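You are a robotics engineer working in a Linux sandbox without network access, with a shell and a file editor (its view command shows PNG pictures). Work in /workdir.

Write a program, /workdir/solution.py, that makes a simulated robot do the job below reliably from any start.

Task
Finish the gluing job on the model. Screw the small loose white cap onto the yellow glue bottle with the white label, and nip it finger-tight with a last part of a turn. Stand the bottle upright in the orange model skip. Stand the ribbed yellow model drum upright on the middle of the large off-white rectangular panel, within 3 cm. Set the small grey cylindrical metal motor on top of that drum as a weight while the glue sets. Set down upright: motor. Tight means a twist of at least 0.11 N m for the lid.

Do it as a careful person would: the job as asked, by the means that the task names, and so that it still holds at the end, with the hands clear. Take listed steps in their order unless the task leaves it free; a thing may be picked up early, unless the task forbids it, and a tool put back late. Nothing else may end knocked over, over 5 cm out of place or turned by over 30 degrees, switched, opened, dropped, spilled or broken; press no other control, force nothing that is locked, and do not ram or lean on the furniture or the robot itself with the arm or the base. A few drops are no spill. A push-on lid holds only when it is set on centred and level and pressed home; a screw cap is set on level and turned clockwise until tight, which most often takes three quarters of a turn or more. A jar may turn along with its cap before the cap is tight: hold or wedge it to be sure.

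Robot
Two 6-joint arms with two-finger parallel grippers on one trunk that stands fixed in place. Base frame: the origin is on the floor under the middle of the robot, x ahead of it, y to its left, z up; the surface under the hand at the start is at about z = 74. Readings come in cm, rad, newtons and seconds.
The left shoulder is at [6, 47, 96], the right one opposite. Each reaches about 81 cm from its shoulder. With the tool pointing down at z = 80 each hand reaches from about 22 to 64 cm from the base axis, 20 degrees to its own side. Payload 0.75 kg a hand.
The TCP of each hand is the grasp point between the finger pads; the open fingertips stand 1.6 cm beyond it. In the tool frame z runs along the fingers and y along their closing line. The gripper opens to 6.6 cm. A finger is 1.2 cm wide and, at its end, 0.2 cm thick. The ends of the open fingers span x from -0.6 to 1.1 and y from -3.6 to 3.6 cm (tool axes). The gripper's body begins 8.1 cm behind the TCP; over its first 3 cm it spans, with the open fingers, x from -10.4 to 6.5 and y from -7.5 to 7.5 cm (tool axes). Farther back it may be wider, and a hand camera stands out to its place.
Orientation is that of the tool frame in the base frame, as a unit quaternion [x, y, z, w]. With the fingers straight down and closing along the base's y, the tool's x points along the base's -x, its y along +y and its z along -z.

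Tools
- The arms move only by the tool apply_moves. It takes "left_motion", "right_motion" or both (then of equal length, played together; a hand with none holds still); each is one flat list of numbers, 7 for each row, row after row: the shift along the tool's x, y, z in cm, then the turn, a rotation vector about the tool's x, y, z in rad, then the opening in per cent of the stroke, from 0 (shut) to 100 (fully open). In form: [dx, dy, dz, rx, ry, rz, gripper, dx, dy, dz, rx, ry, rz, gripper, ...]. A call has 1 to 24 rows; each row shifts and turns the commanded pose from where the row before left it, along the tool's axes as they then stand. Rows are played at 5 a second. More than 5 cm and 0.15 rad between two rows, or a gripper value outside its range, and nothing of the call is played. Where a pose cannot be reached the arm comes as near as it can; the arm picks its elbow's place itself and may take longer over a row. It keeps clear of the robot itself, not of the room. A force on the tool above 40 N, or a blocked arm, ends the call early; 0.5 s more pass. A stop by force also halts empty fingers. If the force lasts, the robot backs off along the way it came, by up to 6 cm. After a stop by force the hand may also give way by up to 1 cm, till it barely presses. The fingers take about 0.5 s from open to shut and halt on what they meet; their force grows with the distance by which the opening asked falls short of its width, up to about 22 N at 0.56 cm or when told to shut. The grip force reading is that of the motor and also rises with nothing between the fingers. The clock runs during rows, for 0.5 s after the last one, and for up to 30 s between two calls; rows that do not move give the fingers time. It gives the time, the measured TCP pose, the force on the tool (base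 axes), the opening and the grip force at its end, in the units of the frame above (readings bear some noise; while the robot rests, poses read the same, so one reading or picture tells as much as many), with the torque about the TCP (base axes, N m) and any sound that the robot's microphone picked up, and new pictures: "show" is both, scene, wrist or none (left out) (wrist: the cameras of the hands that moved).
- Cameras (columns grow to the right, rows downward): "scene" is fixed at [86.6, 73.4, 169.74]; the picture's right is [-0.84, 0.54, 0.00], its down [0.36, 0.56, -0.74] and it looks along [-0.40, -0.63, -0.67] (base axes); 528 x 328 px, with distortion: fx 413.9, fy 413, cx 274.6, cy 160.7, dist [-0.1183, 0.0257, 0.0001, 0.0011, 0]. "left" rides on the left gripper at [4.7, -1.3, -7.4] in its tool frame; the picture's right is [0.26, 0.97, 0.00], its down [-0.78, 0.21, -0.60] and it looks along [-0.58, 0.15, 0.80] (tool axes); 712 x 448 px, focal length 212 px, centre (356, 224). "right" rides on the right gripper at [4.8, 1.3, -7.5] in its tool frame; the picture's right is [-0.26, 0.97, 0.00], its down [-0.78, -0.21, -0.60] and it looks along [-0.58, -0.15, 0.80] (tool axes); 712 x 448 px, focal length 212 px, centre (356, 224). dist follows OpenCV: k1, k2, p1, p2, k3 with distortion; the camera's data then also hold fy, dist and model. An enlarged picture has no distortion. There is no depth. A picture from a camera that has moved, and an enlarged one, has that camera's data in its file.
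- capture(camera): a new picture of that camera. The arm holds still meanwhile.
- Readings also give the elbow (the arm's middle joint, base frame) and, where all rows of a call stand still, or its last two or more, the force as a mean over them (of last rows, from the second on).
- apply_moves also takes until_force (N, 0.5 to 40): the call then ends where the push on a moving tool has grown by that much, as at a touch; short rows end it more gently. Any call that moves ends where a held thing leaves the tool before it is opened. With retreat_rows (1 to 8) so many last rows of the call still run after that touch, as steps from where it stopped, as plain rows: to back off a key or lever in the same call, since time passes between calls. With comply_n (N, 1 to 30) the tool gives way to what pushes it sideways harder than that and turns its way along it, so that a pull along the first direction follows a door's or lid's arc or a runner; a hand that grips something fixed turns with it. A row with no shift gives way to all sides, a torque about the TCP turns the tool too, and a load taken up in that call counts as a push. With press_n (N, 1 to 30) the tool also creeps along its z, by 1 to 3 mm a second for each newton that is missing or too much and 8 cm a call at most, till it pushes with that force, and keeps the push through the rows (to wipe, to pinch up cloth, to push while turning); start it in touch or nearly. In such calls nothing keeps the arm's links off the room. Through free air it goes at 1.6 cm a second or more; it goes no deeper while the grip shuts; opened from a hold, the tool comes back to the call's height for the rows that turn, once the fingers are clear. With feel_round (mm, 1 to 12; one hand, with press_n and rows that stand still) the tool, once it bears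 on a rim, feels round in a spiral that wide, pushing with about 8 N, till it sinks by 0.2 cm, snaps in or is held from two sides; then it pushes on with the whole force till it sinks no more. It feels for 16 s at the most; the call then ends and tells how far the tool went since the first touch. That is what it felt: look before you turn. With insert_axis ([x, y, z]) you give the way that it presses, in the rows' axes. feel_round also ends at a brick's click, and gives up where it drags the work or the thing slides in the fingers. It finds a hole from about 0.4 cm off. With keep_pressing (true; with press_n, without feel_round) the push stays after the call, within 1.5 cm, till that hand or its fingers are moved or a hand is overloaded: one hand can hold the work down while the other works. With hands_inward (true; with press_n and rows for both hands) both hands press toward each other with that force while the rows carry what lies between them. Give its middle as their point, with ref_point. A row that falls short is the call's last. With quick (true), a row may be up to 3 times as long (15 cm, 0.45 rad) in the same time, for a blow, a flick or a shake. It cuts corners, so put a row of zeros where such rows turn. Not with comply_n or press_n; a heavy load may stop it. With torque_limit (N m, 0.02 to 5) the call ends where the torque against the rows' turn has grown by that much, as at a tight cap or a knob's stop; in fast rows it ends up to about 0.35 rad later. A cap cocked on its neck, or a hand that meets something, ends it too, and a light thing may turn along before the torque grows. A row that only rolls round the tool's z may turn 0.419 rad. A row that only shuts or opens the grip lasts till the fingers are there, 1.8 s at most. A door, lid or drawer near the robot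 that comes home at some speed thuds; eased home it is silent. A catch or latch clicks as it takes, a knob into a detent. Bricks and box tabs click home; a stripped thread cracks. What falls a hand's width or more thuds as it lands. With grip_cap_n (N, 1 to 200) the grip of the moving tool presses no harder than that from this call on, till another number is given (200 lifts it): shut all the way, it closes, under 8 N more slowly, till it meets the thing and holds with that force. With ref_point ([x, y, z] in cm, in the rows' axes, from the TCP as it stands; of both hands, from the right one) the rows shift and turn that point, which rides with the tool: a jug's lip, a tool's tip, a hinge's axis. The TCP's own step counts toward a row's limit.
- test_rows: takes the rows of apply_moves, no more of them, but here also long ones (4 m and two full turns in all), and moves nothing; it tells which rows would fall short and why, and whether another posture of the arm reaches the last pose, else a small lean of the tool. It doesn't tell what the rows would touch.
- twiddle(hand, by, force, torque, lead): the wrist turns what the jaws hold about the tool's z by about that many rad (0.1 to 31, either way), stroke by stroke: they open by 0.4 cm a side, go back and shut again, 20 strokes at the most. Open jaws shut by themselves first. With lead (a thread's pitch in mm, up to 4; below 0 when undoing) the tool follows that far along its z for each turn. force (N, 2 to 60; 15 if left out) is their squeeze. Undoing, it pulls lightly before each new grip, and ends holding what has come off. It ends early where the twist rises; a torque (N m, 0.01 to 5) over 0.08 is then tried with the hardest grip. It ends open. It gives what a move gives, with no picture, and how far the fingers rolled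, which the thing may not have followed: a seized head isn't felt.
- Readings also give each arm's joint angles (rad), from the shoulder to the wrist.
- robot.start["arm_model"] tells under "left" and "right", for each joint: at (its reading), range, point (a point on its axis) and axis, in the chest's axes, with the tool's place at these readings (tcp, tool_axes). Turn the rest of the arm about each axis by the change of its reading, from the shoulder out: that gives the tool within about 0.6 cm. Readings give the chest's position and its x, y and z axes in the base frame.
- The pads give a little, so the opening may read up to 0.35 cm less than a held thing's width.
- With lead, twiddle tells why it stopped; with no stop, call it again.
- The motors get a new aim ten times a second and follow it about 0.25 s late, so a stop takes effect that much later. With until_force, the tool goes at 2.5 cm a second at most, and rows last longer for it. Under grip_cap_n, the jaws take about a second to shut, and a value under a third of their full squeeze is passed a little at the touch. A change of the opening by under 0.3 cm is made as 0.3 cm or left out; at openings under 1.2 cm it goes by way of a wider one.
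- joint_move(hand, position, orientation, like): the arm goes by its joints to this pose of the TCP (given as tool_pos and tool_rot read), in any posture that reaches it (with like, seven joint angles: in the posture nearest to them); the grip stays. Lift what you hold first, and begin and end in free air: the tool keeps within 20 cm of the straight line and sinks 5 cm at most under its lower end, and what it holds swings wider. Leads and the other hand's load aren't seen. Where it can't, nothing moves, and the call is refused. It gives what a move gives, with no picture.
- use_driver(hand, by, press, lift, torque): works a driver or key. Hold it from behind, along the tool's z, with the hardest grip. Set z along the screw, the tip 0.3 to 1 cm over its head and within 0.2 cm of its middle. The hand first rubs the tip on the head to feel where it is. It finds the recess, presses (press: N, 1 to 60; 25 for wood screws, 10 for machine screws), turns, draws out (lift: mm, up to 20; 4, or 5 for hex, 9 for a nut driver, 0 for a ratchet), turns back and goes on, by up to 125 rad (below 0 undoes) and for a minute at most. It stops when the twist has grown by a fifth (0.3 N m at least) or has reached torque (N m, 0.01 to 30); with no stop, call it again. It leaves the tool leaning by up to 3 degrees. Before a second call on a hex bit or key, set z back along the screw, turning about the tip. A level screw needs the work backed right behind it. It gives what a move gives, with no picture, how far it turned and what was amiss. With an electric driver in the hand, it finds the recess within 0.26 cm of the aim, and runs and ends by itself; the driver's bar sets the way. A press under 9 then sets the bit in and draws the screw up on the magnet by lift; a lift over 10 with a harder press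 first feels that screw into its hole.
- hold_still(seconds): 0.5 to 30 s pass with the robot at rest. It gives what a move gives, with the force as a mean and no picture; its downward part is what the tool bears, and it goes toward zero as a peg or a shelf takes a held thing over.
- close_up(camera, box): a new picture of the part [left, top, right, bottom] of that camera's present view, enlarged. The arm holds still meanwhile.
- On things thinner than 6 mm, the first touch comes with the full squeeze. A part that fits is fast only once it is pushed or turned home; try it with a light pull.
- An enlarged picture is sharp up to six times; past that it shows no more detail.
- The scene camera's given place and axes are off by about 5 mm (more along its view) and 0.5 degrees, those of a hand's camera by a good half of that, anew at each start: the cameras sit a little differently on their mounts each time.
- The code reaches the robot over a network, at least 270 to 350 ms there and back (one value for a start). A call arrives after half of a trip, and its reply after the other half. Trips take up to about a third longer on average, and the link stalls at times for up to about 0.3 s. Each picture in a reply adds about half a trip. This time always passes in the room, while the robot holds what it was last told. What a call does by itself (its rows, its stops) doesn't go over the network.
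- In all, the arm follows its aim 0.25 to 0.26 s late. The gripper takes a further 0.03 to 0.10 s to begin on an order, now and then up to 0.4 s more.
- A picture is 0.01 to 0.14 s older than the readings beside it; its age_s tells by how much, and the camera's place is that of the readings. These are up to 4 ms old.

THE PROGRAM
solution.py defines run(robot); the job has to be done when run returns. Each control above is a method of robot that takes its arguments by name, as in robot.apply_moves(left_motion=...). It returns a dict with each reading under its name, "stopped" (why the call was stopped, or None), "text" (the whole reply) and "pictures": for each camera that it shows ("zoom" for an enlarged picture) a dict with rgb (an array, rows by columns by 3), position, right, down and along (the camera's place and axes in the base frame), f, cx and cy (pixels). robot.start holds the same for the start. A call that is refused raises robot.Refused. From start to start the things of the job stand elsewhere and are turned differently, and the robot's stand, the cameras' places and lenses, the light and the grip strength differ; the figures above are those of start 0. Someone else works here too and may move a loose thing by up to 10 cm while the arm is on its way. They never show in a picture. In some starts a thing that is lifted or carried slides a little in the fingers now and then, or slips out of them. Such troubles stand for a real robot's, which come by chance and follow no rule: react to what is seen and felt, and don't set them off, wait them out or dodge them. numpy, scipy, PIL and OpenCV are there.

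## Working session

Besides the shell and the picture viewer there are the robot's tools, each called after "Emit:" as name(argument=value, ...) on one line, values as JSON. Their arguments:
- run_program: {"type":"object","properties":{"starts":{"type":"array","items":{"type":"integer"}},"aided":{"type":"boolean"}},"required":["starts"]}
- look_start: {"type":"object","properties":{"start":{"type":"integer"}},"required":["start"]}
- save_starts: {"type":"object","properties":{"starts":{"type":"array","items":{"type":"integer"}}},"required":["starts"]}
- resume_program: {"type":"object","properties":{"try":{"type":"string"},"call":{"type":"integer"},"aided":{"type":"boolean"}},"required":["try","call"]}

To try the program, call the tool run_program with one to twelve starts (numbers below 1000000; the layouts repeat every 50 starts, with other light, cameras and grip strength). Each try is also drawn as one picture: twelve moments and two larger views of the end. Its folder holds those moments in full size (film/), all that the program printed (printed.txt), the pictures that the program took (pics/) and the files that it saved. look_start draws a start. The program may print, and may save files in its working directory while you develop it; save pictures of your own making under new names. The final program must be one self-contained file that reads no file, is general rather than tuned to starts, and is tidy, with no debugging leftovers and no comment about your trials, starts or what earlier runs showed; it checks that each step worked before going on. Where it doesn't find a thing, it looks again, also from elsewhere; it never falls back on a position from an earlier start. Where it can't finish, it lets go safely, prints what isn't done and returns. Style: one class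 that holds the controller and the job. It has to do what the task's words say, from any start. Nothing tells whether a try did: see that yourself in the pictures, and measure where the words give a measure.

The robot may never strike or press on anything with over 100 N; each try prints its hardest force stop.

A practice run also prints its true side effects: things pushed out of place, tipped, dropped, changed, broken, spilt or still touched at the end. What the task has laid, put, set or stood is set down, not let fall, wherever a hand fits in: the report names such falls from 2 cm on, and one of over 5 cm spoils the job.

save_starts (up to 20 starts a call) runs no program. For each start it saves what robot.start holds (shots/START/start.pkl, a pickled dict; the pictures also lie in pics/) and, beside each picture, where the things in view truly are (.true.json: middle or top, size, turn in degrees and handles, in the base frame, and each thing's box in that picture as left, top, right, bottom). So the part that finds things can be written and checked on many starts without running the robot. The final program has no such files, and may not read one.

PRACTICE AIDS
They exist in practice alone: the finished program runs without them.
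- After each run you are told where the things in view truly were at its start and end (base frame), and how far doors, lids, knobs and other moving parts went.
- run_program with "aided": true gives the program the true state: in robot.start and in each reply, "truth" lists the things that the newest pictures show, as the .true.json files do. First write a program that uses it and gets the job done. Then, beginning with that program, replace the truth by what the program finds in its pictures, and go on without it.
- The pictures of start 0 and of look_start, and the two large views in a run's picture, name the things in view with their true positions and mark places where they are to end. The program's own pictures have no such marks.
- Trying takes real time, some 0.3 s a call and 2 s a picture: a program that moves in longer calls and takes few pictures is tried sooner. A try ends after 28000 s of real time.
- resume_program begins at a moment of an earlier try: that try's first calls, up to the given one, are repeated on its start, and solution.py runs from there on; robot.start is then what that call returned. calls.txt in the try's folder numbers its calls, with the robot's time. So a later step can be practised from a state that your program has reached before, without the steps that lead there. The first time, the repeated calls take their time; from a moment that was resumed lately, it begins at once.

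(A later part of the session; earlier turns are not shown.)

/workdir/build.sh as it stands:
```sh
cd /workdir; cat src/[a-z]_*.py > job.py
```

```bash
cd /workdir && cat src/i_cap.py src/j_main.py; cat dev.py
```

```text
    # Capping

    def plan_capping(self):
        """The best place to cap the bottle at, with the grasps of the hand that holds it and of the hand
        that turns the cap, and the moves that bring bottle and cap to where these hands can take them."""
        bottle, ground, options = self.bottle, self.ground(self.bottle, self.cap), []
        for holder in self.arms:
            for site in [bottle.position, *self.free_spots(bottle)]:
                top = site + (NECK_TOP + 1) * UP
                cost = strain(self.other(holder), top, tool_axes(0)) + strain(self.other(holder), top + 4 * UP, tool_axes(0))
                if cost < math.inf:
                    hold = best_grasp(holder, bottle, HOLD_LEAN, site, ground, HOLD_HEIGHT)
                    distance = norm(site - bottle.position)
                    options.append((cost / 2 + hold.cost + 0.02 * distance + RELAY_COST * (distance > 0), site, hold))
        best = SimpleNamespace(cost=math.inf)
        for cost, site, hold in sorted(options, key=lambda option: option[0])[:25]:
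            if cost < best.cost:
                move = None if site is bottle.position else self.plan_transfer(bottle, bottle.position, site)
                cost += 0 if move is None else move.cost / 2
            if cost < best.cost:
                plan = self.plan_cap(site, hold)
                if cost + plan.cost < best.cost:
                    best, best.cost, best.bottle_move = plan, cost + plan.cost, move
        return best

    def plan_cap(self, site, hold):
        """Where the cap has to stand to be taken from straight above while the other hand holds the bottle."""
        cap, capper, home = self.cap, self.other(hold.arm), self.bottle.position
        if self.in_place(cap):
            return SimpleNamespace(cost=0.0, site=site, hold=hold, cap_move=None)
        position, axes = grasp_pose(hold, site)
        self.bottle.position = site
        ground = self.ground(cap, hand=[position + body @ axes.T for body in hand_bodies(hold.width)])
        options = []
        for spot in [cap.position, *self.free_spots(cap)]:
            if norm(spot - site) < 22 or spot is cap.position:
                take = best_grasp(capper, cap, 0.0, spot, ground)
                options.append((take.cost + 0.03 * norm(spot - site) + RELAY_COST * (spot is not cap.position), spot, take))
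        best = SimpleNamespace(cost=math.inf)
        for cost, spot, take in sorted(options, key=lambda option: option[0])[:6]:
            if cost < best.cost:
                move = None if spot is cap.position else self.plan_transfer(cap, cap.position, spot)
                cost += 0 if move is None else move.cost / 2
                if cost < best.cost:
                    best = SimpleNamespace(cost=cost, site=site, hold=hold, spot=spot, take=take, cap_move=move)
        self.bottle.position = home
        return best

    def free_spots(self, thing):
        """Places on the bare bench where a thing can stand well apart from the others."""
        taken = ndimage.distance_transform_edt(self.ground(thing)[0] <= BENCH_Z) * MAP_CELL < thing.half[0] + 1.5
        return self.spots[~taken[cells_of(self.spots)]]

    def hold_bottle(self, grasp):
        """Take the standing bottle from the side. A level hand sees no bench, so it steers by the bottle."""
        arm, bottle = grasp.arm, self.bottle
        arm.opening = grasp.width
        steep = tool_axes(bearing(arm, bottle.position), 0.6)
        self.travel(arm, bottle.position + 7 * UP - 10 * steep[:, 2], steep)
        self.watch(arm, bottle)
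        foot = bottle.position
        position, axes = grasp_pose(grasp, foot)
        self.travel(arm, position + 7 * UP, axes)
        for lift in (3.0, 0.8):
            self.settle(arm, position + lift * UP, axes, 0.4)
            foot = self.find_neck(self.capture(arm), foot, 0.3)
            position, axes = grasp_pose(grasp, foot)
        self.grip(arm, bottle, position, axes)
        self.relax(arm, SAG / 2)

    def find_neck(self, view, foot, height_doubt):
        """Where a view puts the foot of the bottle, by the yellow part above its label."""
        fit = fit_outline([view], self.neck, foot, np.eye(3), np.diag([0.5, 0.5, height_doubt, 0.01, 0.01, 0]) ** 2, 0.6)
        if not fit.score > self.neck.telling:
            raise Setback("the bottle is not where it was")
        return fit.position

    def capping_grasp(self, hold):
        """The grasp of the cap on the neck, rolled so that its strokes keep clear of the holding hand."""
        arm, foot = self.other(hold.arm), self.bottle.position
        swing = wrap(bearing(hold.arm, foot) + hold.swing - bearing(arm, foot))
        limit = arm.limits[5, 1] - FREE_ROLL - 0.11
        return SimpleNamespace(arm=arm, lean=0.0, swing=np.clip(swing, -limit, limit) + FREE_ROLL, width=3.4)

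    def set_cap_on(self, grasp):
        """Centre the cap just over the neck, feel it down onto the thread and leave it there."""
        arm = grasp.arm

        def over_neck(gap):
            return self.carry_pose(grasp, self.bottle.position + (NECK_TOP + gap) * UP, grasp.swing)
        for attempt in range(12):
            self.move(arm, over_neck(0.4), step=0.6)
            self.watch(arm, self.bottle)
            if norm((self.cap.position - self.bottle.position)[:2]) < 0.18 + 0.02 * attempt:
                self.play_rows(arm, [[0] * 6] * 3, press_n=8, feel_round=4)
                position, axes = self.pose(arm)
                if (position + axes @ arm.load - self.bottle.position)[2] < NECK_TOP - 0.5 * CAP_DEPTH:
                    arm.held, self.cap.position, self.cap.axes = None, self.goal(self.cap), np.eye(3)
                    return
            self.move(arm, over_neck(1.3), step=0.8, touch=True)
        raise Setback("the cap did not go onto the neck")

    def stroke_start(self, grasp):
        foot = self.bottle.position
        return foot + (NECK_TOP - 0.7 + FINGERTIP) * UP, tool_axes(bearing(grasp.arm, foot) + grasp.swing)

    def tighten(self, grasp):
        """Turn the cap clockwise, stroke by stroke, till its twist stops the wrist; then nip it."""
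        arm, start = grasp.arm, self.stroke_start(grasp)
        for _ in range(14):
            self.relax(arm)
            self.set_opening(arm, grasp.width)
            self.roll(arm, turn_vector(self.pose(arm)[1].T @ start[1])[2], 0.3)
            self.grip(arm, self.cap, *start, tolerance=0.3)
            if self.roll(arm, 2 * FREE_ROLL, 0.1, torque_limit=STOP_TORQUE) or self.twist(arm) > NIP_TORQUE:
                for _ in range(6):
                    self.roll(arm, 0.05, 0.05)
                    if self.twist(arm) > NIP_TORQUE and self.twist(arm, fresh=True) > NIP_TORQUE:
                        return
        raise Setback("the cap does not get tight")

    def twist(self, arm, fresh=False):
        """The torque against a clockwise turn of a hand that points down."""
        if fresh:
            self.take_readings(self.robot.hold_still(seconds=0.5))
        return self.reading[arm.name + "_wrist_torque"][2]

    def cap_bottle(self):
        """Bring bottle and cap to where both hands can work, or if they are there, screw the cap on."""
        bottle, cap = self.bottle, self.cap
        plan = self.plan_capping()
        if plan.cost == math.inf:
            return self.make_room(cap, 2 * ELBOW_ROOM, cap.position, bottle.position)
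        if plan.bottle_move is not None:
            return self.transfer(bottle, plan.bottle_move, lambda: plan.site)
        if plan.cap_move is not None:
            return self.transfer(cap, plan.cap_move, lambda: plan.spot)
        holder, grasp = plan.hold.arm, self.capping_grasp(plan.hold)
        self.park(grasp.arm)
        self.hold_bottle(plan.hold)
        if self.in_place(cap):
            grasp.arm.opening = grasp.width
            position, axes = self.stroke_start(grasp)
            self.travel(grasp.arm, position + 3 * UP, axes)
            self.watch(grasp.arm, bottle)
        else:
            self.pick_up(cap, plan.take)
            self.carry(grasp, lambda: bottle.position + NECK_TOP * UP, bottle)
            self.set_cap_on(grasp)
        self.tighten(grasp)
        self.capped, self.things = True, self.things[:-1]
        bottle.parts[1] = cap.parts[0] + (NECK_TOP - CAP_DEPTH - 0.3) * UP
        bottle.height = bottle.parts[1][:, 2].max()
        self.let_go(grasp.arm, grasp.width, 4.0)
        self.park(grasp.arm)
        self.let_go(holder, STROKE, 7.0)
        self.park(holder)

    # The job

    def carrier(self, thing):
        """What a thing is to end on or in."""
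        return {"cap": self.bottle, "bottle": self.skip, "drum": self.panel, "motor": self.drum}[thing.name]

    def goal(self, thing):
        carrier = self.carrier(thing)
        height = {"cap": NECK_TOP - CAP_DEPTH, "bottle": SKIP_FLOOR}.get(thing.name, carrier.height)
        return carrier.position + height * UP

    def in_place(self, thing):
        if thing.position is None or self.carrier(thing).position is None:
            return False
        offset = thing.position - self.goal(thing)
        return abs(offset[2]) < 0.5 and norm(offset) < (1.0 if self.carrier(thing).round else 2.0)

    def open_steps(self):
        """What is not done yet, in its order."""
        steps = [(self.capped, "screw the cap on", self.cap_bottle)]
        steps += [(self.in_place(thing), f"stand the {thing.name} on the {self.carrier(thing).name}",
                   functools.partial(self.deliver, thing)) for thing in (self.bottle, self.drum, self.motor)]
        return [(words, step) for done, words, step in steps if not done]

    def put_aside(self, arm):
        """Stand the load on a free place nearby."""
        thing, ground = arm.held, self.ground_for(arm)
        spots = self.free_spots(thing)
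        spots = [self.footing(thing, thing.position)] if not len(spots) else spots[np.argsort(norm(spots - thing.position))]
        grasp, spot = min(((best_grasp(arm, thing, arm.grasp.lean, spot, ground), spot) for spot in spots[:60]),
                          key=lambda option: option[0].cost + 0.15 * norm(option[1] - thing.position))
        self.carry(grasp, lambda: spot)
        self.set_down(grasp, spot)

    def clear_hands(self):
        """Stand down what a hand still holds, and bring both hands to rest, the upper one first."""
        for arm in sorted(self.arms, key=lambda arm: -self.pose(arm)[0][2]):
            thing = arm.held
            if thing is not None:
                self.take_readings(self.robot.hold_still(seconds=1.0))
                if self.grips(arm, thing):
                    self.put_aside(arm)
                else:
                    thing.position, thing.axes, arm.held = self.footing(thing, thing.position), np.eye(3), None
            if arm.opening == 0:
                self.let_go(arm, min(STROKE, arm.width + 2.4), 5.0)
            self.park(arm)

    def take_stock(self):
        """Find all things anew with all three cameras; look again from lower down if any is missing."""
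        self.clear_hands()
        views = self.hand_views(LOOKOUT_Z) + self.scene_views()
        if self.survey(views):
            close = self.hand_views(LOOKOUT_Z - 7)
            lost = self.survey(views + close) and self.survey(close)
            if lost:
                raise Setback("not found: " + ", ".join(thing.name for thing in lost))

    def work(self):
        """Take the open steps in their order, and take stock after each setback and at the end.
        Gives whether the job was then seen to be done."""
        setbacks = collections.Counter()
        known = all(thing.position is not None for thing in self.things)
        for _ in range(MOST_STEPS):
            try:
                if not known or not self.open_steps():
                    self.take_stock()
                    if not self.open_steps():
                        return True
                known = True
                self.open_steps()[0][1]()
            except (Setback, self.robot.Refused) as setback:
                print("Setback:", setback)
                known = False
                setbacks[str(setback)] += 1
                if setbacks[str(setback)] >= MOST_REPEATS:
                    break
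        return False

    def run(self):
        with contextlib.suppress(Setback, self.robot.Refused):
            self.map_bench()
        if self.spots is not None and self.work():
            return
        for _ in range(3):
            with contextlib.suppress(Setback, self.robot.Refused):
                self.clear_hands()
        print("Not done:", "; ".join(words for words, _ in self.open_steps()) or "the last look at the finished work")


def run(robot):
    GluingJob(robot).run()
import sys,pickle,time; sys.path.insert(0,'/workdir')
import job
from job import *
np.set_printoptions(precision=2,suppress=True,linewidth=170)
NAMES={'bottle':'glue bottle','cap':'lid','drum':'yellow model drum','motor':'drive motor','panel':'spare floor panel','skip':'model skip'}
LAST=[]
def dump_last(name='last.pkl'):
    pickle.dump(LAST,open(name,'wb')); a,f=LAST[-1]; print('last fit',a[1].name,a[2],f.position,f.score); overlay(a[0][0],[(a[1],f.position,f.axes)],'last.png')
class Spy:
    """passes calls on, keeps the truth and a log"""
    def __init__(s,robot):
        s.r=robot; s.start=robot.start; s.Refused=robot.Refused; s.truth={}; s.n=0; s.keep(robot.start)
    def keep(s,r):
        for t in r.get('truth',None) or []:
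            o=s.truth.get(t['name'])
            if o and t['name'] in NAMES.values() and (norm(np.subtract(o['centre'],t['centre']))>1 or abs(o['tilt']-t['tilt'])>4): print('      truth',s.n,t['name'],o['centre'],'>',t['centre'],'tilt',t['tilt'])
            s.truth[t['name']]=t
    def __getattr__(s,name):
        f=getattr(s.r,name)
        def g(**k):
            r=f(**k); s.n+=1; s.keep(r); s.last=r
            if r.get('stopped') or r.get('sound') or 'sound' in r['text']: print('      call',s.n,name,'STOP',r.get('stopped'),[l for l in r['text'].split('\n') if 'sound' in l or 'heard' in l])
            return r
        return g
def overlay(v,items,name):
    im=v.rgb.copy(); k=2 if im.shape[1]<600 else 1.5
    im[v.clear==0]=im[v.clear==0]//2+np.array([0,0,40],np.uint8)
    im=cv2.resize(im,None,fx=k,fy=k,interpolation=cv2.INTER_CUBIC)
    for th,pos,ax in items:
        pts,n=outline(v,th,pos,ax,120)
        for p in (project(v,pos+pts@ax.T)+0.5)*k-0.5: cv2.circle(im,(int(round(p[0])),int(round(p[1]))),1,(255,0,255),-1)
    cv2.imwrite(name,im[...,::-1])
def where(J,arm): 
    p,a=J.pose(arm); return '%s %s z%s'%(arm.name,p,a[:,2])
def save(J,name):
    r=J.robot; J.robot=None; pickle.dump(J,open(name,'wb')); J.robot=r; print('saved',name,'at call',r.n)
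def load(robot,name):
    J=pickle.load(open(name,'rb')); J.robot=Spy(robot)
    for t,n in zip(J.things+[J.neck],make_things()):
        vars(t).update({k:v for k,v in vars(n).items() if k not in('position','axes') and not(k in vars(t) and t.name=='bottle' and getattr(J,'capped',0))})
    return J
def trace(J,pics=True):
    """print what the looks give and save overlays"""
    R=J.robot; cls=type(J); st={'i':0}
    if getattr(cls,'_traced',False): return
    cls._traced=True
    look0=cls.look; reg0=job.register; fit0=job.fit_outline
    def look(self,arm):
        b=self.pose(arm); s=arm.seen_at; v=look0(self,arm); st['v']=v; st['i']+=1; st['items']=[]; a=self.pose(arm)
        print('  look',st['i'],'call',self.robot.n,arm.name,a[0],'REG FAILED' if arm.seen_at is s else 'shift %s %.1fdeg'%(a[0]-b[0],np.degrees(norm(turn_vector(a[1]@b[1].T)))))
        return v
    ml0=cls.measure_load
    def measure_load(self,arm,view):
        l=arm.load.copy(); th=arm.held
        try: ml0(self,arm,view)
        finally:
            if pics: overlay(view,[(th,th.position,th.axes)],'o%02d_load.png'%st['i'])
        t=self.robot.truth.get(NAMES[th.name],{})
        print('    load',th.name,arm.load,'d',arm.load-l,'tilt',np.degrees(np.cross(UP,th.axes[:,2]))[:2],'z %.2f'%th.position[2],'true',t.get('foot_top_z'),t.get('tilt'),'score %.2f'%st['fit'].score,'w',arm.width,'all',[round(float(f.score),2) for a,f in LAST[-6:] if a[1] is th and a[0][0] is view])
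    def fit_outline(*a):
        st['fit']=fit0(*a); LAST[:]=LAST[-5:]+[(a,st['fit'])]; return st['fit']
    job.fit_outline=fit_outline
    w0=cls.watch
    def watch(self,arm,*needed):
        old={t.name:t.position.copy() for t in self.loose_things() if t.position is not None}; m=None
        try: m=w0(self,arm,*needed)
        finally:
            if pics: overlay(st['v'],[(t,t.position,t.axes) for t in self.things if t.position is not None],'o%02d.png'%st['i'])
            for t in self.loose_things():
                if t.name in old and norm(t.position-old[t.name])>0: print('    seen',t.name,t.position,'d',(t.position-old[t.name])[:2],'true',self.robot.truth.get(NAMES[t.name],{}).get('centre'))
        return m
    fn0=cls.find_neck
    def find_neck(self,view,foot,*a):
        try: return fn0(self,view,foot,*a)
        finally:
            f=st['fit']; st['i']+=1; print('    neck call',self.robot.n,f.position,'d',f.position-foot,'score %.2f'%f.score,'cam',view.position)
            if pics: overlay(view,[(self.neck,f.position,f.axes)],'o%02d_neck.png'%st['i'])
    cls.find_neck=find_neck
    cls.look,cls.measure_load,cls.watch=look,measure_load,watch
def handpic(J,name,pts):
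    v=J.scene_view(pts); im=cv2.resize(v.rgb,None,fx=2,fy=2,interpolation=cv2.INTER_CUBIC)
    for H in J.arms:
        p,a=J.pose(H)
        for b in hand_bodies(H.width): cv2.polylines(im,[cv2.convexHull((project(v,p+b@a.T)*2+.5).astype(np.int32))],True,(0,255,255))
    cv2.imwrite(name,im[...,::-1])

def tr(R,n):
    t=R.truth[NAMES[n]]; return '%s %s z%s yaw %s tilt %s %s'%(n,t['centre'][:2],t['foot_top_z'],t['yaw'],t['tilt'],{k:v for k,v in t.items() if k not in('name','centre','size','yaw','tilt','foot_top_z','box')} or '')
def say(r): print('   >>',' | '.join(l for l in r['text'].split('\n') if not l.startswith(('left_','right_','chest','time_s','truth')))[:500])
def devrun(robot,pics=False,J=None):
    import io,contextlib,traceback
    R=Spy(robot) if J is None else J.robot; J=J or GluingJob(R); trace(J,pics); cls=type(J); brief=[]; tot=np.zeros(2)
    def wrapm(name,sv=False):
        f=getattr(cls,name)
        def g(self,*a,**k):
            if sv: save(self,'J%03d.pkl'%self.robot.n)
            d=' '.join(getattr(x,'name','') for x in a); print('==',name,d,'call',self.robot.n,'t',self.reading['time_s'])
            if name=='transfer':
                p=a[1]; s='%s %s l%d c%.1f %s>%s'%(a[0].name,p.take.arm.name[0],np.degrees(p.take.lean),p.cost,a[0].position[:2].round(),a[2]()[:2].round()); print('  ',s); brief.append(s)
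            try: r=f(self,*a,**k)
            except (Setback,self.robot.Refused) as e:
                if not getattr(e,'seen',0):
                    e.seen=1; brief.append('!! %s @%d: %s'%(name,self.robot.n,e)); print(brief[-1]); traceback.print_exc(file=sys.stdout)
                    pickle.dump(LAST,open('last%03d.pkl'%self.robot.n,'wb'))
                raise
            if name in('set_cap_on','take_stock'): brief.append('%s@%d'%(name,self.robot.n))
            if name=='tighten': brief.append('tighten@%d cap%d bottle%d T%.2f'%(self.robot.n,*tot,self.twist(a[0].arm)))
            return r
        setattr(cls,name,g)
    for n in('cap_bottle','deliver','take_stock'): wrapm(n,True)
    for n in('transfer','hold_bottle','pick_up','carry','set_down','set_cap_on','tighten','put_aside','make_room'): wrapm(n)
    roll0=cls.roll
    def roll(self,arm,angle,step,**k):
        def rel(): T=self.robot.truth; return np.array([T['lid']['yaw']-T['glue bottle']['yaw'],T['glue bottle']['yaw']]) if 'lid' in T and 'glue bottle' in T else np.zeros(2)
        b=rel(); r=roll0(self,arm,angle,step,**k); tot[:]+=(rel()-b+180)%360-180
        if angle>0: print('    roll %.2f'%angle,'stop' if r else '','T',self.twist(arm),tot,'q6 %.2f'%arm.q[5],'grip',self.reading[arm.name+'_grip_force'],'tip',self.pose(arm)[0]-self.bottle.position-FINGERTIP*UP)
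        return r
    cls.roll=roll
    with open('log.txt','w') as f, contextlib.redirect_stdout(f):
        try: J.run() if J.bench_map is None else J.work()
        except Exception as e: traceback.print_exc(file=f); brief.append('CRASH %r'%e); save(J,'crash.pkl')
    print(' | '.join(brief)); print('open:',[w for w,_ in J.open_steps()])
```

```bash
cd /workdir && sh build.sh && cp sol_dev.py solution.py && cat solution.py && cat ed.py && cp -r src src_bak2
```

```text
import sys; sys.path.insert(0,'/workdir')
from dev import *
def run(robot): devrun(robot)
def sub(f,a,b):
    f='/workdir/src/'+f; s=open(f).read(); assert s.count(a)==1,(f,a,s.count(a)); open(f,'w').write(s.replace(a,b))
def between(f,a,b,new):
    f='/workdir/src/'+f; s=open(f).read(); assert s.count(a)==1,(f,a); i=s.index(a); j=s.index(b,i+1) if b else len(s); open(f,'w').write(s[:i]+new+s[j:])
```

Emit:
run_program(starts=[37,50,54,55,56,57,58,59], aided=true)

```text
start 37: the program ran to its end; ended at 430 s after 233 calls; force stops 0; side effects: none; picture: runs/040_start37/film.png
truly, at the start (base frame, cm): glue bottle middle [36.5, -3.3, 78.9], turned 101.0 degrees; model skip middle [53.0, -14.5, 76.3], turned 0.0 degrees; yellow model drum middle [34.3, -22.1, 77.1], turned -85.0 degrees; spare floor panel middle [29.9, 17.9, 74.4], turned 64.0 degrees; drive motor middle [42.6, 11.9, 76.8], turned -43.0 degrees; lid middle [44.0, 7.0, 74.8], turned -90.0 degrees; model timber middle [58.5, -28.8, 74.7], turned -85.0 degrees; model timber middle [61.0, -22.5, 74.7], turned -104.0 degrees; spare wheel middle [52.0, -39.5, 75.1], turned -90.0 degrees; model timber middle [60.0, -31.0, 74.7], turned -86.0 degrees; cup of nuts middle [65.5, -13.5, 77.0], turned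 -90.0 degrees; stray screw middle [48.0, 20.5, 74.2], turned -35.0 degrees; yellow duster middle [62.3, 0.6, 74.0], its own corners [[52.3, 11.0, 74.1], [51.7, -8.8, 74.1], [71.6, -9.4, 74.2], [72.2, 10.3, 74.1]], 100% lying open; model pallet middle [62.5, -40.5, 74.5], turned -99.0 degrees
truly, at the end (base frame, cm): glue bottle middle [52.9, -14.4, 79.3], turned 82.0 degrees; model skip middle [53.0, -14.5, 76.3], turned 0.0 degrees; yellow model drum middle [30.0, 18.0, 77.9], turned -55.0 degrees; spare floor panel middle [29.9, 17.9, 74.4], turned 64.0 degrees; drive motor middle [30.2, 17.9, 83.9], turned -49.0 degrees; near cab door middle [22.5, -69.5, 89.9], turned to 0.0 degrees (shut 0.0, open 80.0); stray screw middle [46.4, 39.3, 74.2], turned -111.0 degrees; far cab door middle [39.9, -69.5, 89.9], turned to 0.0 degrees (shut 0.0, open 80.0); spare wheel middle [52.0, -39.5, 75.1], turned -90.0 degrees; truck front wheels middle [31.2, -71.5, 78.3], turned to -0.0 degrees (shut 0.0, open 360.0); green battery middle [53.0, -50.0, 75.0], turned -86.0 degrees; model truck middle [31.2, -90.7, 88.5], turned -90.0 degrees; stray screw middle [48.2, -20.7, 74.2], turned -106.0 degrees; loading ramp middle [52.0, 52.7, 74.6], turned -90.0 degrees; stray screw middle [48.0, 20.5, 74.2], turned -35.0 degrees; lid middle [52.9, -14.4, 83.7], turned 142.0 degrees
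truly, parts that move: near cab door turns from 0 (shut) to 80 (open) degrees: 0 at the start, 0 to 0 on the way, 0 at the end; far cab door turns from 0 (shut) to 80 (open) degrees: 0 at the start, 0 to 0 on the way, 0 at the end; truck front wheels turns from 0 (shut) to 360 (open) degrees: -0 at the start, -0 to -0 on the way, -0 at the end
cap r l35 c6.1 [44.  7.]>[ 32. -12.] | set_cap_on@82 | tighten@107 cap-268 bottle0 T0.45 | bottle r l10 c0.5 [36. -3.]>[ 52. -14.] | drum r l0 c0.0 [ 34. -22.]>[32. -2.] | drum l l0 c0.0 [32. -2.]>[30. 18.] | motor l l0 c0.0 [42. 12.]>[30. 18.] | take_stock@233
open: []

start 50: the program ran to its end; ended at 424 s after 244 calls; force stops 0; side effects: none; picture: runs/040_start50/film.png
truly, at the start (base frame, cm): glue bottle middle [37.6, -4.4, 78.9], turned -98.0 degrees; model skip middle [58.0, -19.5, 76.3], turned 0.0 degrees; yellow model drum middle [49.9, -6.7, 77.1], turned -100.0 degrees; spare floor panel middle [42.2, 15.5, 74.4], turned -7.0 degrees; drive motor middle [31.9, 3.3, 76.8], turned -26.0 degrees; lid middle [49.0, 2.0, 74.8], turned -90.0 degrees
truly, at the end (base frame, cm): glue bottle middle [58.1, -19.3, 79.3], turned -123.0 degrees; model skip middle [58.0, -19.5, 76.3], turned 0.0 degrees; yellow model drum middle [42.3, 15.4, 77.9], turned -90.0 degrees; spare floor panel middle [42.2, 15.5, 74.4], turned -7.0 degrees; drive motor middle [42.4, 15.2, 83.9], turned -7.0 degrees; near cab door middle [27.5, -74.5, 89.9], turned to 0.0 degrees (shut 0.0, open 80.0); far cab door middle [44.9, -74.5, 89.9], turned to 0.0 degrees (shut 0.0, open 80.0); spare wheel middle [57.0, -44.5, 75.1], turned -90.0 degrees; stray screw middle [53.2, -25.7, 74.2], turned -106.0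 degrees; loading ramp middle [57.0, 47.7, 74.6], turned -90.0 degrees; lid middle [58.1, -19.3, 83.7], turned 100.0 degrees; truck front wheels middle [36.2, -76.5, 78.3], turned to -0.0 degrees (shut 0.0, open 360.0); model truck middle [36.2, -95.7, 88.5], turned -90.0 degrees; green battery middle [58.0, -55.0, 75.0], turned -86.0 degrees
truly, parts that move: near cab door turns from 0 (shut) to 80 (open) degrees: 0 at the start, 0 to 0 on the way, 0 at the end; far cab door turns from 0 (shut) to 80 (open) degrees: 0 at the start, 0 to 0 on the way, 0 at the end; truck front wheels turns from 0 (shut) to 360 (open) degrees: -0 at the start, -0 to -0 on the way, -0 at the end
bottle r l0 c0.0 [37. -4.]>[30. -2.] | cap l l20 c1.0 [49.  3.]>[42.  6.] | set_cap_on@104 | tighten@133 cap-284 bottle0 T0.28 | bottle r l10 c0.5 [30. -2.]>[ 58. -19.] | drum l l42 c2.5 [50. -6.]>[42. 16.] | motor l l0 c0.0 [32.  4.]>[42. 16.] | take_stock@244
open: []

start 54: the program ran to its end; ended at 373 s after 213 calls; force stops 0; side effects: none; picture: runs/040_start54/film.png
truly, at the start (base frame, cm): glue bottle middle [44.5, -6.7, 78.9], turned -143.0 degrees; model skip middle [58.0, -14.5, 76.3], turned 0.0 degrees; yellow model drum middle [34.2, -14.2, 77.1], turned -84.0 degrees; spare floor panel middle [35.8, 13.9, 74.4], turned 0.0 degrees; drive motor middle [29.8, 3.0, 76.8], turned -177.0 degrees; lid middle [49.0, 7.0, 74.8], turned -90.0 degrees; stray screw middle [53.0, 20.5, 74.2], turned -35.0 degrees; spare wheel middle [57.0, -39.5, 75.1], turned -90.0 degrees; model timber middle [63.5, -28.8, 74.7], turned -85.0 degrees; model timber middle [66.0, -22.5, 74.7], turned -104.0 degrees; model timber middle [65.0, -31.0, 74.7], turned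 -86.0 degrees; cup of nuts middle [70.5, -13.5, 77.0], turned -90.0 degrees; paint brush middle [66.4, 14.1, 74.5], turned 5.0 degrees; yellow duster middle [67.3, 0.6, 74.0], its own corners [[57.3, 11.0, 74.1], [56.7, -8.8, 74.1], [76.6, -9.4, 74.2], [77.2, 10.3, 74.1]], 100% lying open; green battery middle [58.0, -50.0, 75.0], turned -86.0 degrees; model pallet middle [67.5, -40.5, 74.5], turned -99.0 degrees
truly, at the end (base frame, cm): glue bottle middle [57.8, -14.4, 79.3], turned -159.0 degrees; model skip middle [58.0, -14.5, 76.3], turned 0.0 degrees; yellow model drum middle [35.8, 14.0, 77.9], turned -69.0 degrees; spare floor panel middle [35.8, 13.9, 74.4], turned 0.0 degrees; drive motor middle [35.9, 13.9, 83.9], turned -163.0 degrees; near cab door middle [27.5, -69.5, 89.9], turned to 0.0 degrees (shut 0.0, open 80.0); far cab door middle [44.9, -69.5, 89.9], turned to 0.0 degrees (shut 0.0, open 80.0); stray screw middle [54.1, -33.1, 74.2], turned 20.0 degrees; truck front wheels middle [36.2, -71.5, 78.3], turned to -0.0 degrees (shut 0.0, open 360.0); model truck middle [36.2, -90.7, 88.5], turned -90.0 degrees; spare wheel middle [57.0, -39.5, 75.1], turned -90.0 degrees; stray screw middle [53.2, -20.7, 74.2], turned -106.0 degrees; green battery middle [58.0, -50.0, 75.0], turned -86.0 degrees; loading ramp middle [57.0, 52.7, 74.6], turned -90.0 degrees
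truly, parts that move: near cab door turns from 0 (shut) to 80 (open) degrees: 0 at the start, 0 to 0 on the way, 0 at the end; far cab door turns from 0 (shut) to 80 (open) degrees: 0 at the start, 0 to 0 on the way, 0 at the end; truck front wheels turns from 0 (shut) to 360 (open) degrees: -0 at the start, -0 to -0 on the way, -0 at the end
cap r l35 c4.3 [49.  6.]>[ 44. -18.] | set_cap_on@80 | tighten@107 cap-280 bottle0 T0.39 | bottle r l20 c1.0 [45. -7.]>[ 58. -15.] | drum r l42 c2.2 [ 34. -15.]>[36. 13.] | motor l l0 c0.0 [30.  2.]>[36. 13.] | take_stock@213
open: []

start 55: the program ran to its end; ended at 438 s after 240 calls; force stops 0; side effects: none; picture: runs/040_start55/film.png
truly, at the start (base frame, cm): glue bottle middle [47.2, -13.7, 78.9], turned 155.0 degrees; model skip middle [58.0, -24.5, 76.3], turned 0.0 degrees; yellow model drum middle [44.1, -27.5, 77.1], turned -90.0 degrees; spare floor panel middle [41.5, 17.3, 74.4], turned 81.0 degrees; drive motor middle [32.8, -4.2, 76.8], turned -74.0 degrees; lid middle [49.0, -3.0, 74.8], turned -90.0 degrees; stray screw middle [53.0, 10.5, 74.2], turned -35.0 degrees; spare wheel middle [57.0, -49.5, 75.1], turned -90.0 degrees; model timber middle [63.5, -38.8, 74.7], turned -85.0 degrees; model timber middle [65.0, -41.0, 74.7], turned -86.0 degrees; model timber middle [66.0, -32.5, 74.7], turned -104.0 degrees; paint brush middle [66.4, 4.1, 74.5], turned 5.0 degrees; cup of nuts middle [70.5, -23.5, 77.0], turned -90.0 degrees; green battery middle [58.0, -60.0, 75.0], turned -86.0 degrees; model pallet middle [67.5, -50.5, 74.5], turned -99.0 degrees; paint stirrer middle [69.1, 8.4, 74.4], turned -10.0 degrees
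truly, at the end (base frame, cm): glue bottle middle [58.0, -24.4, 79.3], turned 137.0 degrees; model skip middle [58.0, -24.5, 76.3], turned 0.0 degrees; yellow model drum middle [41.6, 17.3, 77.9], turned -39.0 degrees; spare floor panel middle [41.5, 17.3, 74.4], turned 81.0 degrees; drive motor middle [41.5, 17.3, 83.9], turned -55.0 degrees; stray screw middle [53.2, -30.7, 74.2], turned -106.0 degrees; lid middle [58.0, -24.4, 83.7], turned -83.0 degrees; near cab door middle [27.5, -79.5, 89.9], turned to 0.0 degrees (shut 0.0, open 80.0); loading ramp middle [57.0, 42.7, 74.6], turned -90.0 degrees; spare wheel middle [57.0, -49.5, 75.1], turned -90.0 degrees
truly, parts that move: near cab door turns from 0 (shut) to 80 (open) degrees: 0 at the start, 0 to 0 on the way, 0 at the end
cap r l10 c1.9 [49. -3.]>[ 34. -22.] | set_cap_on@83 | tighten@113 cap-271 bottle1 T0.30 | bottle r l0 c0.4 [ 47. -14.]>[ 58. -24.] | drum r l10 c0.5 [ 44. -28.]>[34.  4.] | drum l l0 c0.0 [34.  4.]>[41. 17.] | motor l l10 c0.5 [33. -4.]>[41. 17.] | take_stock@240
open: []

start 56: the program ran to its end; ended at 447 s after 250 calls; force stops 0; side effects: none; picture: runs/040_start56/film.png
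truly, at the start (base frame, cm): glue bottle middle [47.5, -5.7, 78.9], turned -99.0 degrees; model skip middle [58.0, -19.5, 76.3], turned 0.0 degrees; yellow model drum middle [32.1, -10.7, 77.1], turned 85.0 degrees; spare floor panel middle [35.2, 15.8, 74.4], turned -59.0 degrees; drive motor middle [40.4, -10.4, 76.8], turned -52.0 degrees; lid middle [49.0, 2.0, 74.8], turned -90.0 degrees
truly, at the end (base frame, cm): glue bottle middle [57.9, -19.2, 79.3], turned -115.0 degrees; model skip middle [58.0, -19.5, 76.3], turned 0.0 degrees; yellow model drum middle [35.6, 15.6, 77.9], turned 104.0 degrees; spare floor panel middle [35.2, 15.8, 74.4], turned -59.0 degrees; drive motor middle [35.7, 15.4, 83.9], turned -39.0 degrees; near cab door middle [27.5, -74.5, 89.9], turned to 0.0 degrees (shut 0.0, open 80.0); stray screw middle [53.2, -25.7, 74.2], turned -106.0 degrees; spare wheel middle [57.0, -44.5, 75.1], turned -90.0 degrees; far cab door middle [44.9, -74.5, 89.9], turned to 0.0 degrees (shut 0.0, open 80.0); loading ramp middle [57.0, 47.7, 74.6], turned -90.0 degrees; lid middle [57.9, -19.2, 83.7], turned 155.0 degrees; truck front wheels middle [36.2, -76.5, 78.3], turned to -0.0 degrees (shut 0.0, open 360.0); green battery middle [58.0, -55.0, 75.0], turned -86.0 degrees
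truly, parts that move: near cab door turns from 0 (shut) to 80 (open) degrees: 0 at the start, 0 to 0 on the way, 0 at the end; far cab door turns from 0 (shut) to 80 (open) degrees: 0 at the start, 0 to 0 on the way, 0 at the end; truck front wheels turns from 0 (shut) to 360 (open) degrees: -0 at the start, -0 to -0 on the way, -0 at the end
bottle r l10 c0.5 [47. -6.]>[36. -4.] | cap r l20 c2.2 [49.  2.]>[ 40. -20.] | set_cap_on@105 | tighten@139 cap-337 bottle-1 T0.31 | bottle r l10 c0.5 [36. -4.]>[ 58. -20.] | drum l l20 c1.3 [ 32. -11.]>[35. 16.] | motor l l28 c2.2 [ 40. -11.]>[35. 16.] | take_stock@250
open: []

start 57: the program ran to its end; ended at 392 s after 216 calls; force stops 0; side effects: none; picture: runs/040_start57/film.png
truly, at the start (base frame, cm): glue bottle middle [43.2, -12.4, 78.9], turned 175.0 degrees; model skip middle [58.0, -24.5, 76.3], turned 0.0 degrees; yellow model drum middle [33.8, -13.0, 77.1], turned -20.0 degrees; spare floor panel middle [35.2, 15.4, 74.4], turned -165.0 degrees; drive motor middle [29.1, -1.8, 76.8], turned -137.0 degrees; lid middle [49.0, -3.0, 74.8], turned -90.0 degrees; paint brush middle [66.4, 4.1, 74.5], turned 5.0 degrees; paint stirrer middle [69.1, 8.4, 74.4], turned -10.0 degrees
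truly, at the end (base frame, cm): glue bottle middle [57.8, -24.5, 79.3], turned 157.0 degrees; model skip middle [58.0, -24.5, 76.3], turned 0.0 degrees; yellow model drum middle [35.5, 15.1, 77.9], turned -2.0 degrees; spare floor panel middle [35.2, 15.4, 74.4], turned -165.0 degrees; drive motor middle [35.7, 15.0, 83.9], turned -119.0 degrees; stray screw middle [51.4, 29.3, 74.2], turned -111.0 degrees; stray screw middle [53.2, -30.7, 74.2], turned -106.0 degrees; lid middle [57.8, -24.5, 83.7], turned -73.0 degrees; near cab door middle [27.5, -79.5, 89.9], turned to 0.0 degrees (shut 0.0, open 80.0); loading ramp middle [57.0, 42.7, 74.6], turned -90.0 degrees; spare wheel middle [57.0, -49.5, 75.1], turned -90.0 degrees
truly, parts that move: near cab door turns from 0 (shut) to 80 (open) degrees: 0 at the start, 0 to 0 on the way, 0 at the end
cap r l10 c1.5 [48. -3.]>[ 38. -22.] | set_cap_on@85 | tighten@111 cap-267 bottle-1 T0.50 | bottle r l0 c0.0 [ 43. -12.]>[ 57. -25.] | drum l l28 c2.0 [ 33. -13.]>[35. 15.] | motor l l0 c0.0 [28. -2.]>[35. 15.] | take_stock@216
open: []

start 58: the program ran to its end; ended at 535 s after 300 calls; force stops 0; side effects: none; picture: runs/040_start58/film.png
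truly, at the start (base frame, cm): glue bottle middle [44.9, -1.9, 78.9], turned -149.0 degrees; model skip middle [63.0, -14.5, 76.3], turned 0.0 degrees; yellow model drum middle [52.0, -15.7, 77.1], turned 133.0 degrees; spare floor panel middle [49.1, 19.9, 74.4], turned -82.0 degrees; drive motor middle [36.9, -3.7, 76.8], turned 177.0 degrees; lid middle [54.0, 7.0, 74.8], turned -90.0 degrees
truly, at the end (base frame, cm): glue bottle middle [63.3, -14.2, 79.3], turned -175.0 degrees; model skip middle [63.0, -14.5, 76.3], turned 0.0 degrees; yellow model drum middle [49.0, 19.9, 77.9], turned -179.0 degrees; spare floor panel middle [49.1, 19.9, 74.4], turned -81.0 degrees; drive motor middle [49.0, 20.0, 83.9], turned -157.0 degrees; near cab door middle [32.5, -69.5, 89.9], turned to 0.0 degrees (shut 0.0, open 80.0); stray screw middle [56.4, 39.3, 74.2], turned -111.0 degrees; truck front wheels middle [41.2, -71.5, 78.3], turned to -0.0 degrees (shut 0.0, open 360.0); model truck middle [41.2, -90.7, 88.5], turned -90.0 degrees; stray screw middle [59.1, -33.1, 74.2], turned 20.0 degrees
truly, parts that move: far cab door turns from 0 (shut) to 80 (open) degrees: 0 at the start, 0 to 0 on the way, 0 at the end; truck front wheels turns from 0 (shut) to 360 (open) degrees: -0 at the start, -0 to -0 on the way, -0 at the end; near cab door turns from 0 (shut) to 80 (open) degrees: 0 at the start, 0 to 0 on the way, 0 at the end
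bottle l l20 c1.1 [45. -2.]>[38. 14.] | cap l l20 c1.4 [54.  7.]>[38. 26.] | set_cap_on@104 | tighten@141 cap-394 bottle0 T0.30 | bottle r l35 c2.2 [38. 14.]>[ 63. -14.] | drum r l20 c1.1 [ 52. -15.]>[40.  4.] | !! pick_up @185: the drum has been moved | take_stock@206 | drum r l20 c1.1 [ 49. -23.]>[40.  4.] | drum l l0 c0.0 [40.  4.]>[49. 20.] | motor l l10 c0.5 [37. -3.]>[49. 20.] | take_stock@300
open: []

start 59: the program ran to its end; ended at 487 s after 264 calls; force stops 0; side effects: none; picture: runs/040_start59/film.png
truly, at the start (base frame, cm): glue bottle middle [44.1, 3.3, 78.9], turned 102.0 degrees; model skip middle [58.0, -14.5, 76.3], turned 0.0 degrees; yellow model drum middle [27.8, -12.8, 77.1], turned -44.0 degrees; spare floor panel middle [43.5, 24.4, 74.4], turned -78.0 degrees; drive motor middle [33.2, 7.0, 76.8], turned -154.0 degrees; lid middle [49.0, 7.0, 74.8], turned -90.0 degrees; model timber middle [63.5, -28.8, 74.7], turned -85.0 degrees; model timber middle [66.0, -22.5, 74.7], turned -104.0 degrees; spare wheel middle [57.0, -39.5, 75.1], turned -90.0 degrees; cup of nuts middle [70.5, -13.5, 77.0], turned -90.0 degrees; model timber middle [65.0, -31.0, 74.7], turned -86.0 degrees; yellow duster middle [67.3, 0.6, 74.0], its own corners [[57.3, 11.0, 74.1], [56.7, -8.8, 74.1], [76.6, -9.4, 74.2], [77.2, 10.3, 74.1]], 100% lying open
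truly, at the end (base frame, cm): glue bottle middle [57.9, -14.4, 79.3], turned 75.0 degrees; model skip middle [58.0, -14.5, 76.3], turned 0.0 degrees; yellow model drum middle [43.5, 24.1, 77.9], turned 10.0 degrees; spare floor panel middle [43.5, 24.4, 74.4], turned -78.0 degrees; drive motor middle [43.5, 24.0, 83.9], turned -131.0 degrees; near cab door middle [27.5, -69.5, 89.9], turned to 0.0 degrees (shut 0.0, open 80.0); far cab door middle [44.9, -69.5, 89.9], turned to 0.0 degrees (shut 0.0, open 80.0); stray screw middle [51.4, 39.3, 74.2], turned -111.0 degrees; truck front wheels middle [36.2, -71.5, 78.3], turned to -0.0 degrees (shut 0.0, open 360.0); stray screw middle [54.1, -33.1, 74.2], turned 20.0 degrees; model truck middle [36.2, -90.7, 88.5], turned -90.0 degrees; spare wheel middle [57.0, -39.5, 75.1], turned -90.0 degrees; stray screw middle [53.0, 20.5, 74.2], turned -35.0 degrees; green battery middle [58.0, -50.0, 75.0], turned -86.0 degrees; loading ramp middle [57.0, 52.7, 74.6], turned -90.0 degrees; stray screw middle [53.2, -20.7, 74.2], turned -106.0 degrees
truly, parts that move: far cab door turns from 0 (shut) to 80 (open) degrees: 0 at the start, 0 to 0 on the way, 0 at the end; truck front wheels turns from 0 (shut) to 360 (open) degrees: -0 at the start, -0 to -0 on the way, -0 at the end; near cab door turns from 0 (shut) to 80 (open) degrees: 0 at the start, 0 to 0 on the way, 0 at the end
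bottle r l20 c1.1 [44.  3.]>[ 44. -10.] | cap r l42 c2.2 [49.  7.]>[ 44. -22.] | set_cap_on@102 | tighten@134 cap-287 bottle0 T0.43 | bottle r l10 c1.0 [ 44. -10.]>[ 58. -14.] | drum l l20 c1.6 [ 28. -13.]>[43. 24.] | motor l l0 c0.0 [33.  7.]>[43. 24.] | !! pick_up @199: the motor has been moved | take_stock@221 | motor l l0 c0.5 [40.  2.]>[43. 24.] | take_stock@264
open: []
```

```bash
cd /workdir && for s in 56 58 57; do echo "#### $s"; sed -n '/== set_cap_on/,/== deliver/p' runs/040_start$s/log.txt | cut -c1-210 | head -60; done
```

```text
#### 56
== set_cap_on  call 99 t 185.2
      truth 100 lid [36.7, -3.3, 89.0] > [36.5, -3.7, 84.6] tilt 1
  look 23 call 101 right [36.27 -3.82 85.77] shift [ 0.02 -0.06 -0.1 ] 0.1deg
    load cap [ 0.37 -0.04  1.71] d [-0.02 -0.    0.02] tilt [-0.45  0.18] z 84.06 true [83.8, 85.4] 1 score 0.90 w 2.02 all [0.92, 0.9]
    seen bottle [36.08 -3.62 74.  ] d [0.03 0.  ] true [36.6, -3.6, 78.9]
  look 24 call 104 right [36.38 -3.74 85.95] shift [-0.03  0.01  0.01] 0.0deg
    load cap [ 0.38 -0.04  1.7 ] d [ 0.01 -0.   -0.01] tilt [-0.06  0.16] z 84.25 true [84.0, 85.6] 1 score 0.88 w 2.02 all [0.88, 0.88]
    seen bottle [36.08 -3.63 74.  ] d [-0.01 -0.01] true [36.6, -3.6, 78.9]
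      truth 105 lid [36.6, -3.6, 84.8] > [36.7, -3.5, 83.7] tilt 1
== tighten  call 105 t 211.6
    roll 0.00  T 0.06 [0. 0.] q6 1.40 grip 0.1 tip [-0.19 -0.19  8.89]
    roll 1.20  T 0.03 [-68.   0.] q6 2.59 grip 32.1 tip [0.28 0.21 9.49]
    roll 1.20  T -0.01 [-136.   -1.] q6 2.58 grip 32.5 tip [-0.04  0.16  9.41]
    roll 1.20  T 0.09 [-204.   -1.] q6 2.57 grip 32.6 tip [ 0.05 -0.03  9.12]
    roll 1.20  T 0.07 [-273.   -1.] q6 2.59 grip 32.4 tip [-0.02 -0.08  9.04]
      call 136 apply_moves STOP stopped in row 12 (right hand): the torque grew by the amount asked; the commanded pose is now the measured one []
    roll 1.20 stop T -0.21 [-336.   -1.] q6 2.54 grip 32.4 tip [-0.04 -0.12  9.03]
    roll 0.05  T 0.17 [-337.   -1.] q6 2.56 grip 33.2 tip [-0.04 -0.13  9.02]
    roll 0.05  T 0.31 [-337.   -1.] q6 2.61 grip 33.3 tip [-0.06 -0.12  9.  ]
saved J152.pkl at call 152
== deliver bottle call 152 t 294.1
#### 58
== set_cap_on  call 98 t 178.8
      truth 99 lid [38.4, 14.1, 89.4] > [38.4, 13.6, 84.9] tilt 0
  look 25 call 100 left [38.34 13.88 85.74] shift [-0.04  0.04 -0.02] 0.1deg
    load cap [0.08 0.03 1.66] d [-0.03  0.01  0.03] tilt [-0.13  0.12] z 84.08 true [84.0, 85.6] 0 score 0.81 w 2.04 all [0.81, 0.81]
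    seen bottle [38.27 14.01 74.  ] d [-0.04 -0.02] true [38.4, 13.8, 78.9]
      truth 101 lid [38.4, 13.6, 84.8] > [38.3, 13.9, 85.8] tilt 0
  look 26 call 103 left [38.35 14.05 85.8 ] shift [-0.    0.02  0.  ] 0.1deg
    load cap [0.08 0.03 1.66] d [0. 0. 0.] tilt [-0.17 -0.27] z 84.14 true [84.1, 85.7] 1 score 0.83 w 2.04 all [0.83, 0.83]
    seen bottle [38.27 14.02 74.  ] d [0.   0.01] true [38.4, 13.8, 78.9]
      truth 104 lid [38.4, 13.7, 84.9] > [38.5, 13.7, 83.6] tilt 0
== tighten  call 104 t 205.4
    roll 1.20  T 0.04 [-68.   0.] q6 1.36 grip 28.0 tip [ 0.06 -0.03  9.22]
    roll 1.20  T 0.07 [-137.    0.] q6 1.35 grip 27.9 tip [ 0.19 -0.08  9.29]
    roll 1.20  T 0.09 [-205.    0.] q6 1.35 grip 27.9 tip [0.08 0.05 8.89]
    roll 1.20  T 0.08 [-273.    0.] q6 1.35 grip 27.8 tip [0.1  0.08 9.02]
    roll 1.20  T 0.05 [-341.    0.] q6 1.35 grip 28.0 tip [0.17 0.16 9.12]
      call 138 apply_moves STOP stopped in row 10 (left hand): the torque grew by the amount asked; the commanded pose is now the measured one []
    roll 1.20 stop T -0.18 [-391.    0.] q6 1.67 grip 28.1 tip [0.07 0.03 9.14]
    roll 0.05  T 0.15 [-392.    0.] q6 1.65 grip 27.8 tip [0.04 0.04 9.15]
    roll 0.05  T 0.29 [-394.    0.] q6 1.61 grip 28.3 tip [0.05 0.03 9.15]
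saved J153.pkl at call 153
== deliver bottle call 153 t 294.4
#### 57
== set_cap_on  call 82 t 151.5
      truth 83 lid [43.2, -12.4, 89.0] > [43.2, -12.3, 85.1] tilt 0
  look 17 call 84 right [ 42.52 -12.37  85.97] shift [-0.   -0.04  0.01] 0.1deg
    load cap [ 0.04 -0.02  1.72] d [-0.02 -0.    0.02] tilt [-0.09  0.26] z 84.25 true [84.3, 85.9] 0 score 0.92 w 2.01 all [0.92, 0.92]
    seen bottle [ 42.5  -12.36  74.  ] d [-0.02  0.  ] true [43.2, -12.3, 78.9]
      truth 85 lid [43.2, -12.3, 85.1] > [43.3, -12.3, 83.7] tilt 1
== tighten  call 85 t 174.5
    roll 1.20  T 0.03 [-67.  -1.] q6 2.68 grip 33.1 tip [-0.11  0.11  8.88]
    roll 1.20  T 0.04 [-135.   -1.] q6 2.68 grip 33.3 tip [ 0.19 -0.08  9.06]
    roll 1.20  T 0.06 [-203.   -1.] q6 2.68 grip 32.6 tip [ 0.09 -0.1   9.06]
      call 107 apply_moves STOP stopped in row 11 (right hand): the torque grew by the amount asked; the commanded pose is now the measured one []
    roll 1.20 stop T -0.21 [-262.   -1.] q6 2.52 grip 33.0 tip [ 0.04 -0.11  9.03]
    roll 0.05  T 0.18 [-263.   -1.] q6 2.54 grip 32.6 tip [ 0.04 -0.11  9.02]
    roll 0.05  T 0.22 [-266.   -1.] q6 2.58 grip 32.7 tip [ 0.05 -0.09  9.  ]
    roll 0.05  T 0.52 [-267.   -1.] q6 2.61 grip 32.6 tip [ 0.04 -0.09  9.  ]
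saved J124.pkl at call 124
== deliver bottle call 124 t 244.2
```

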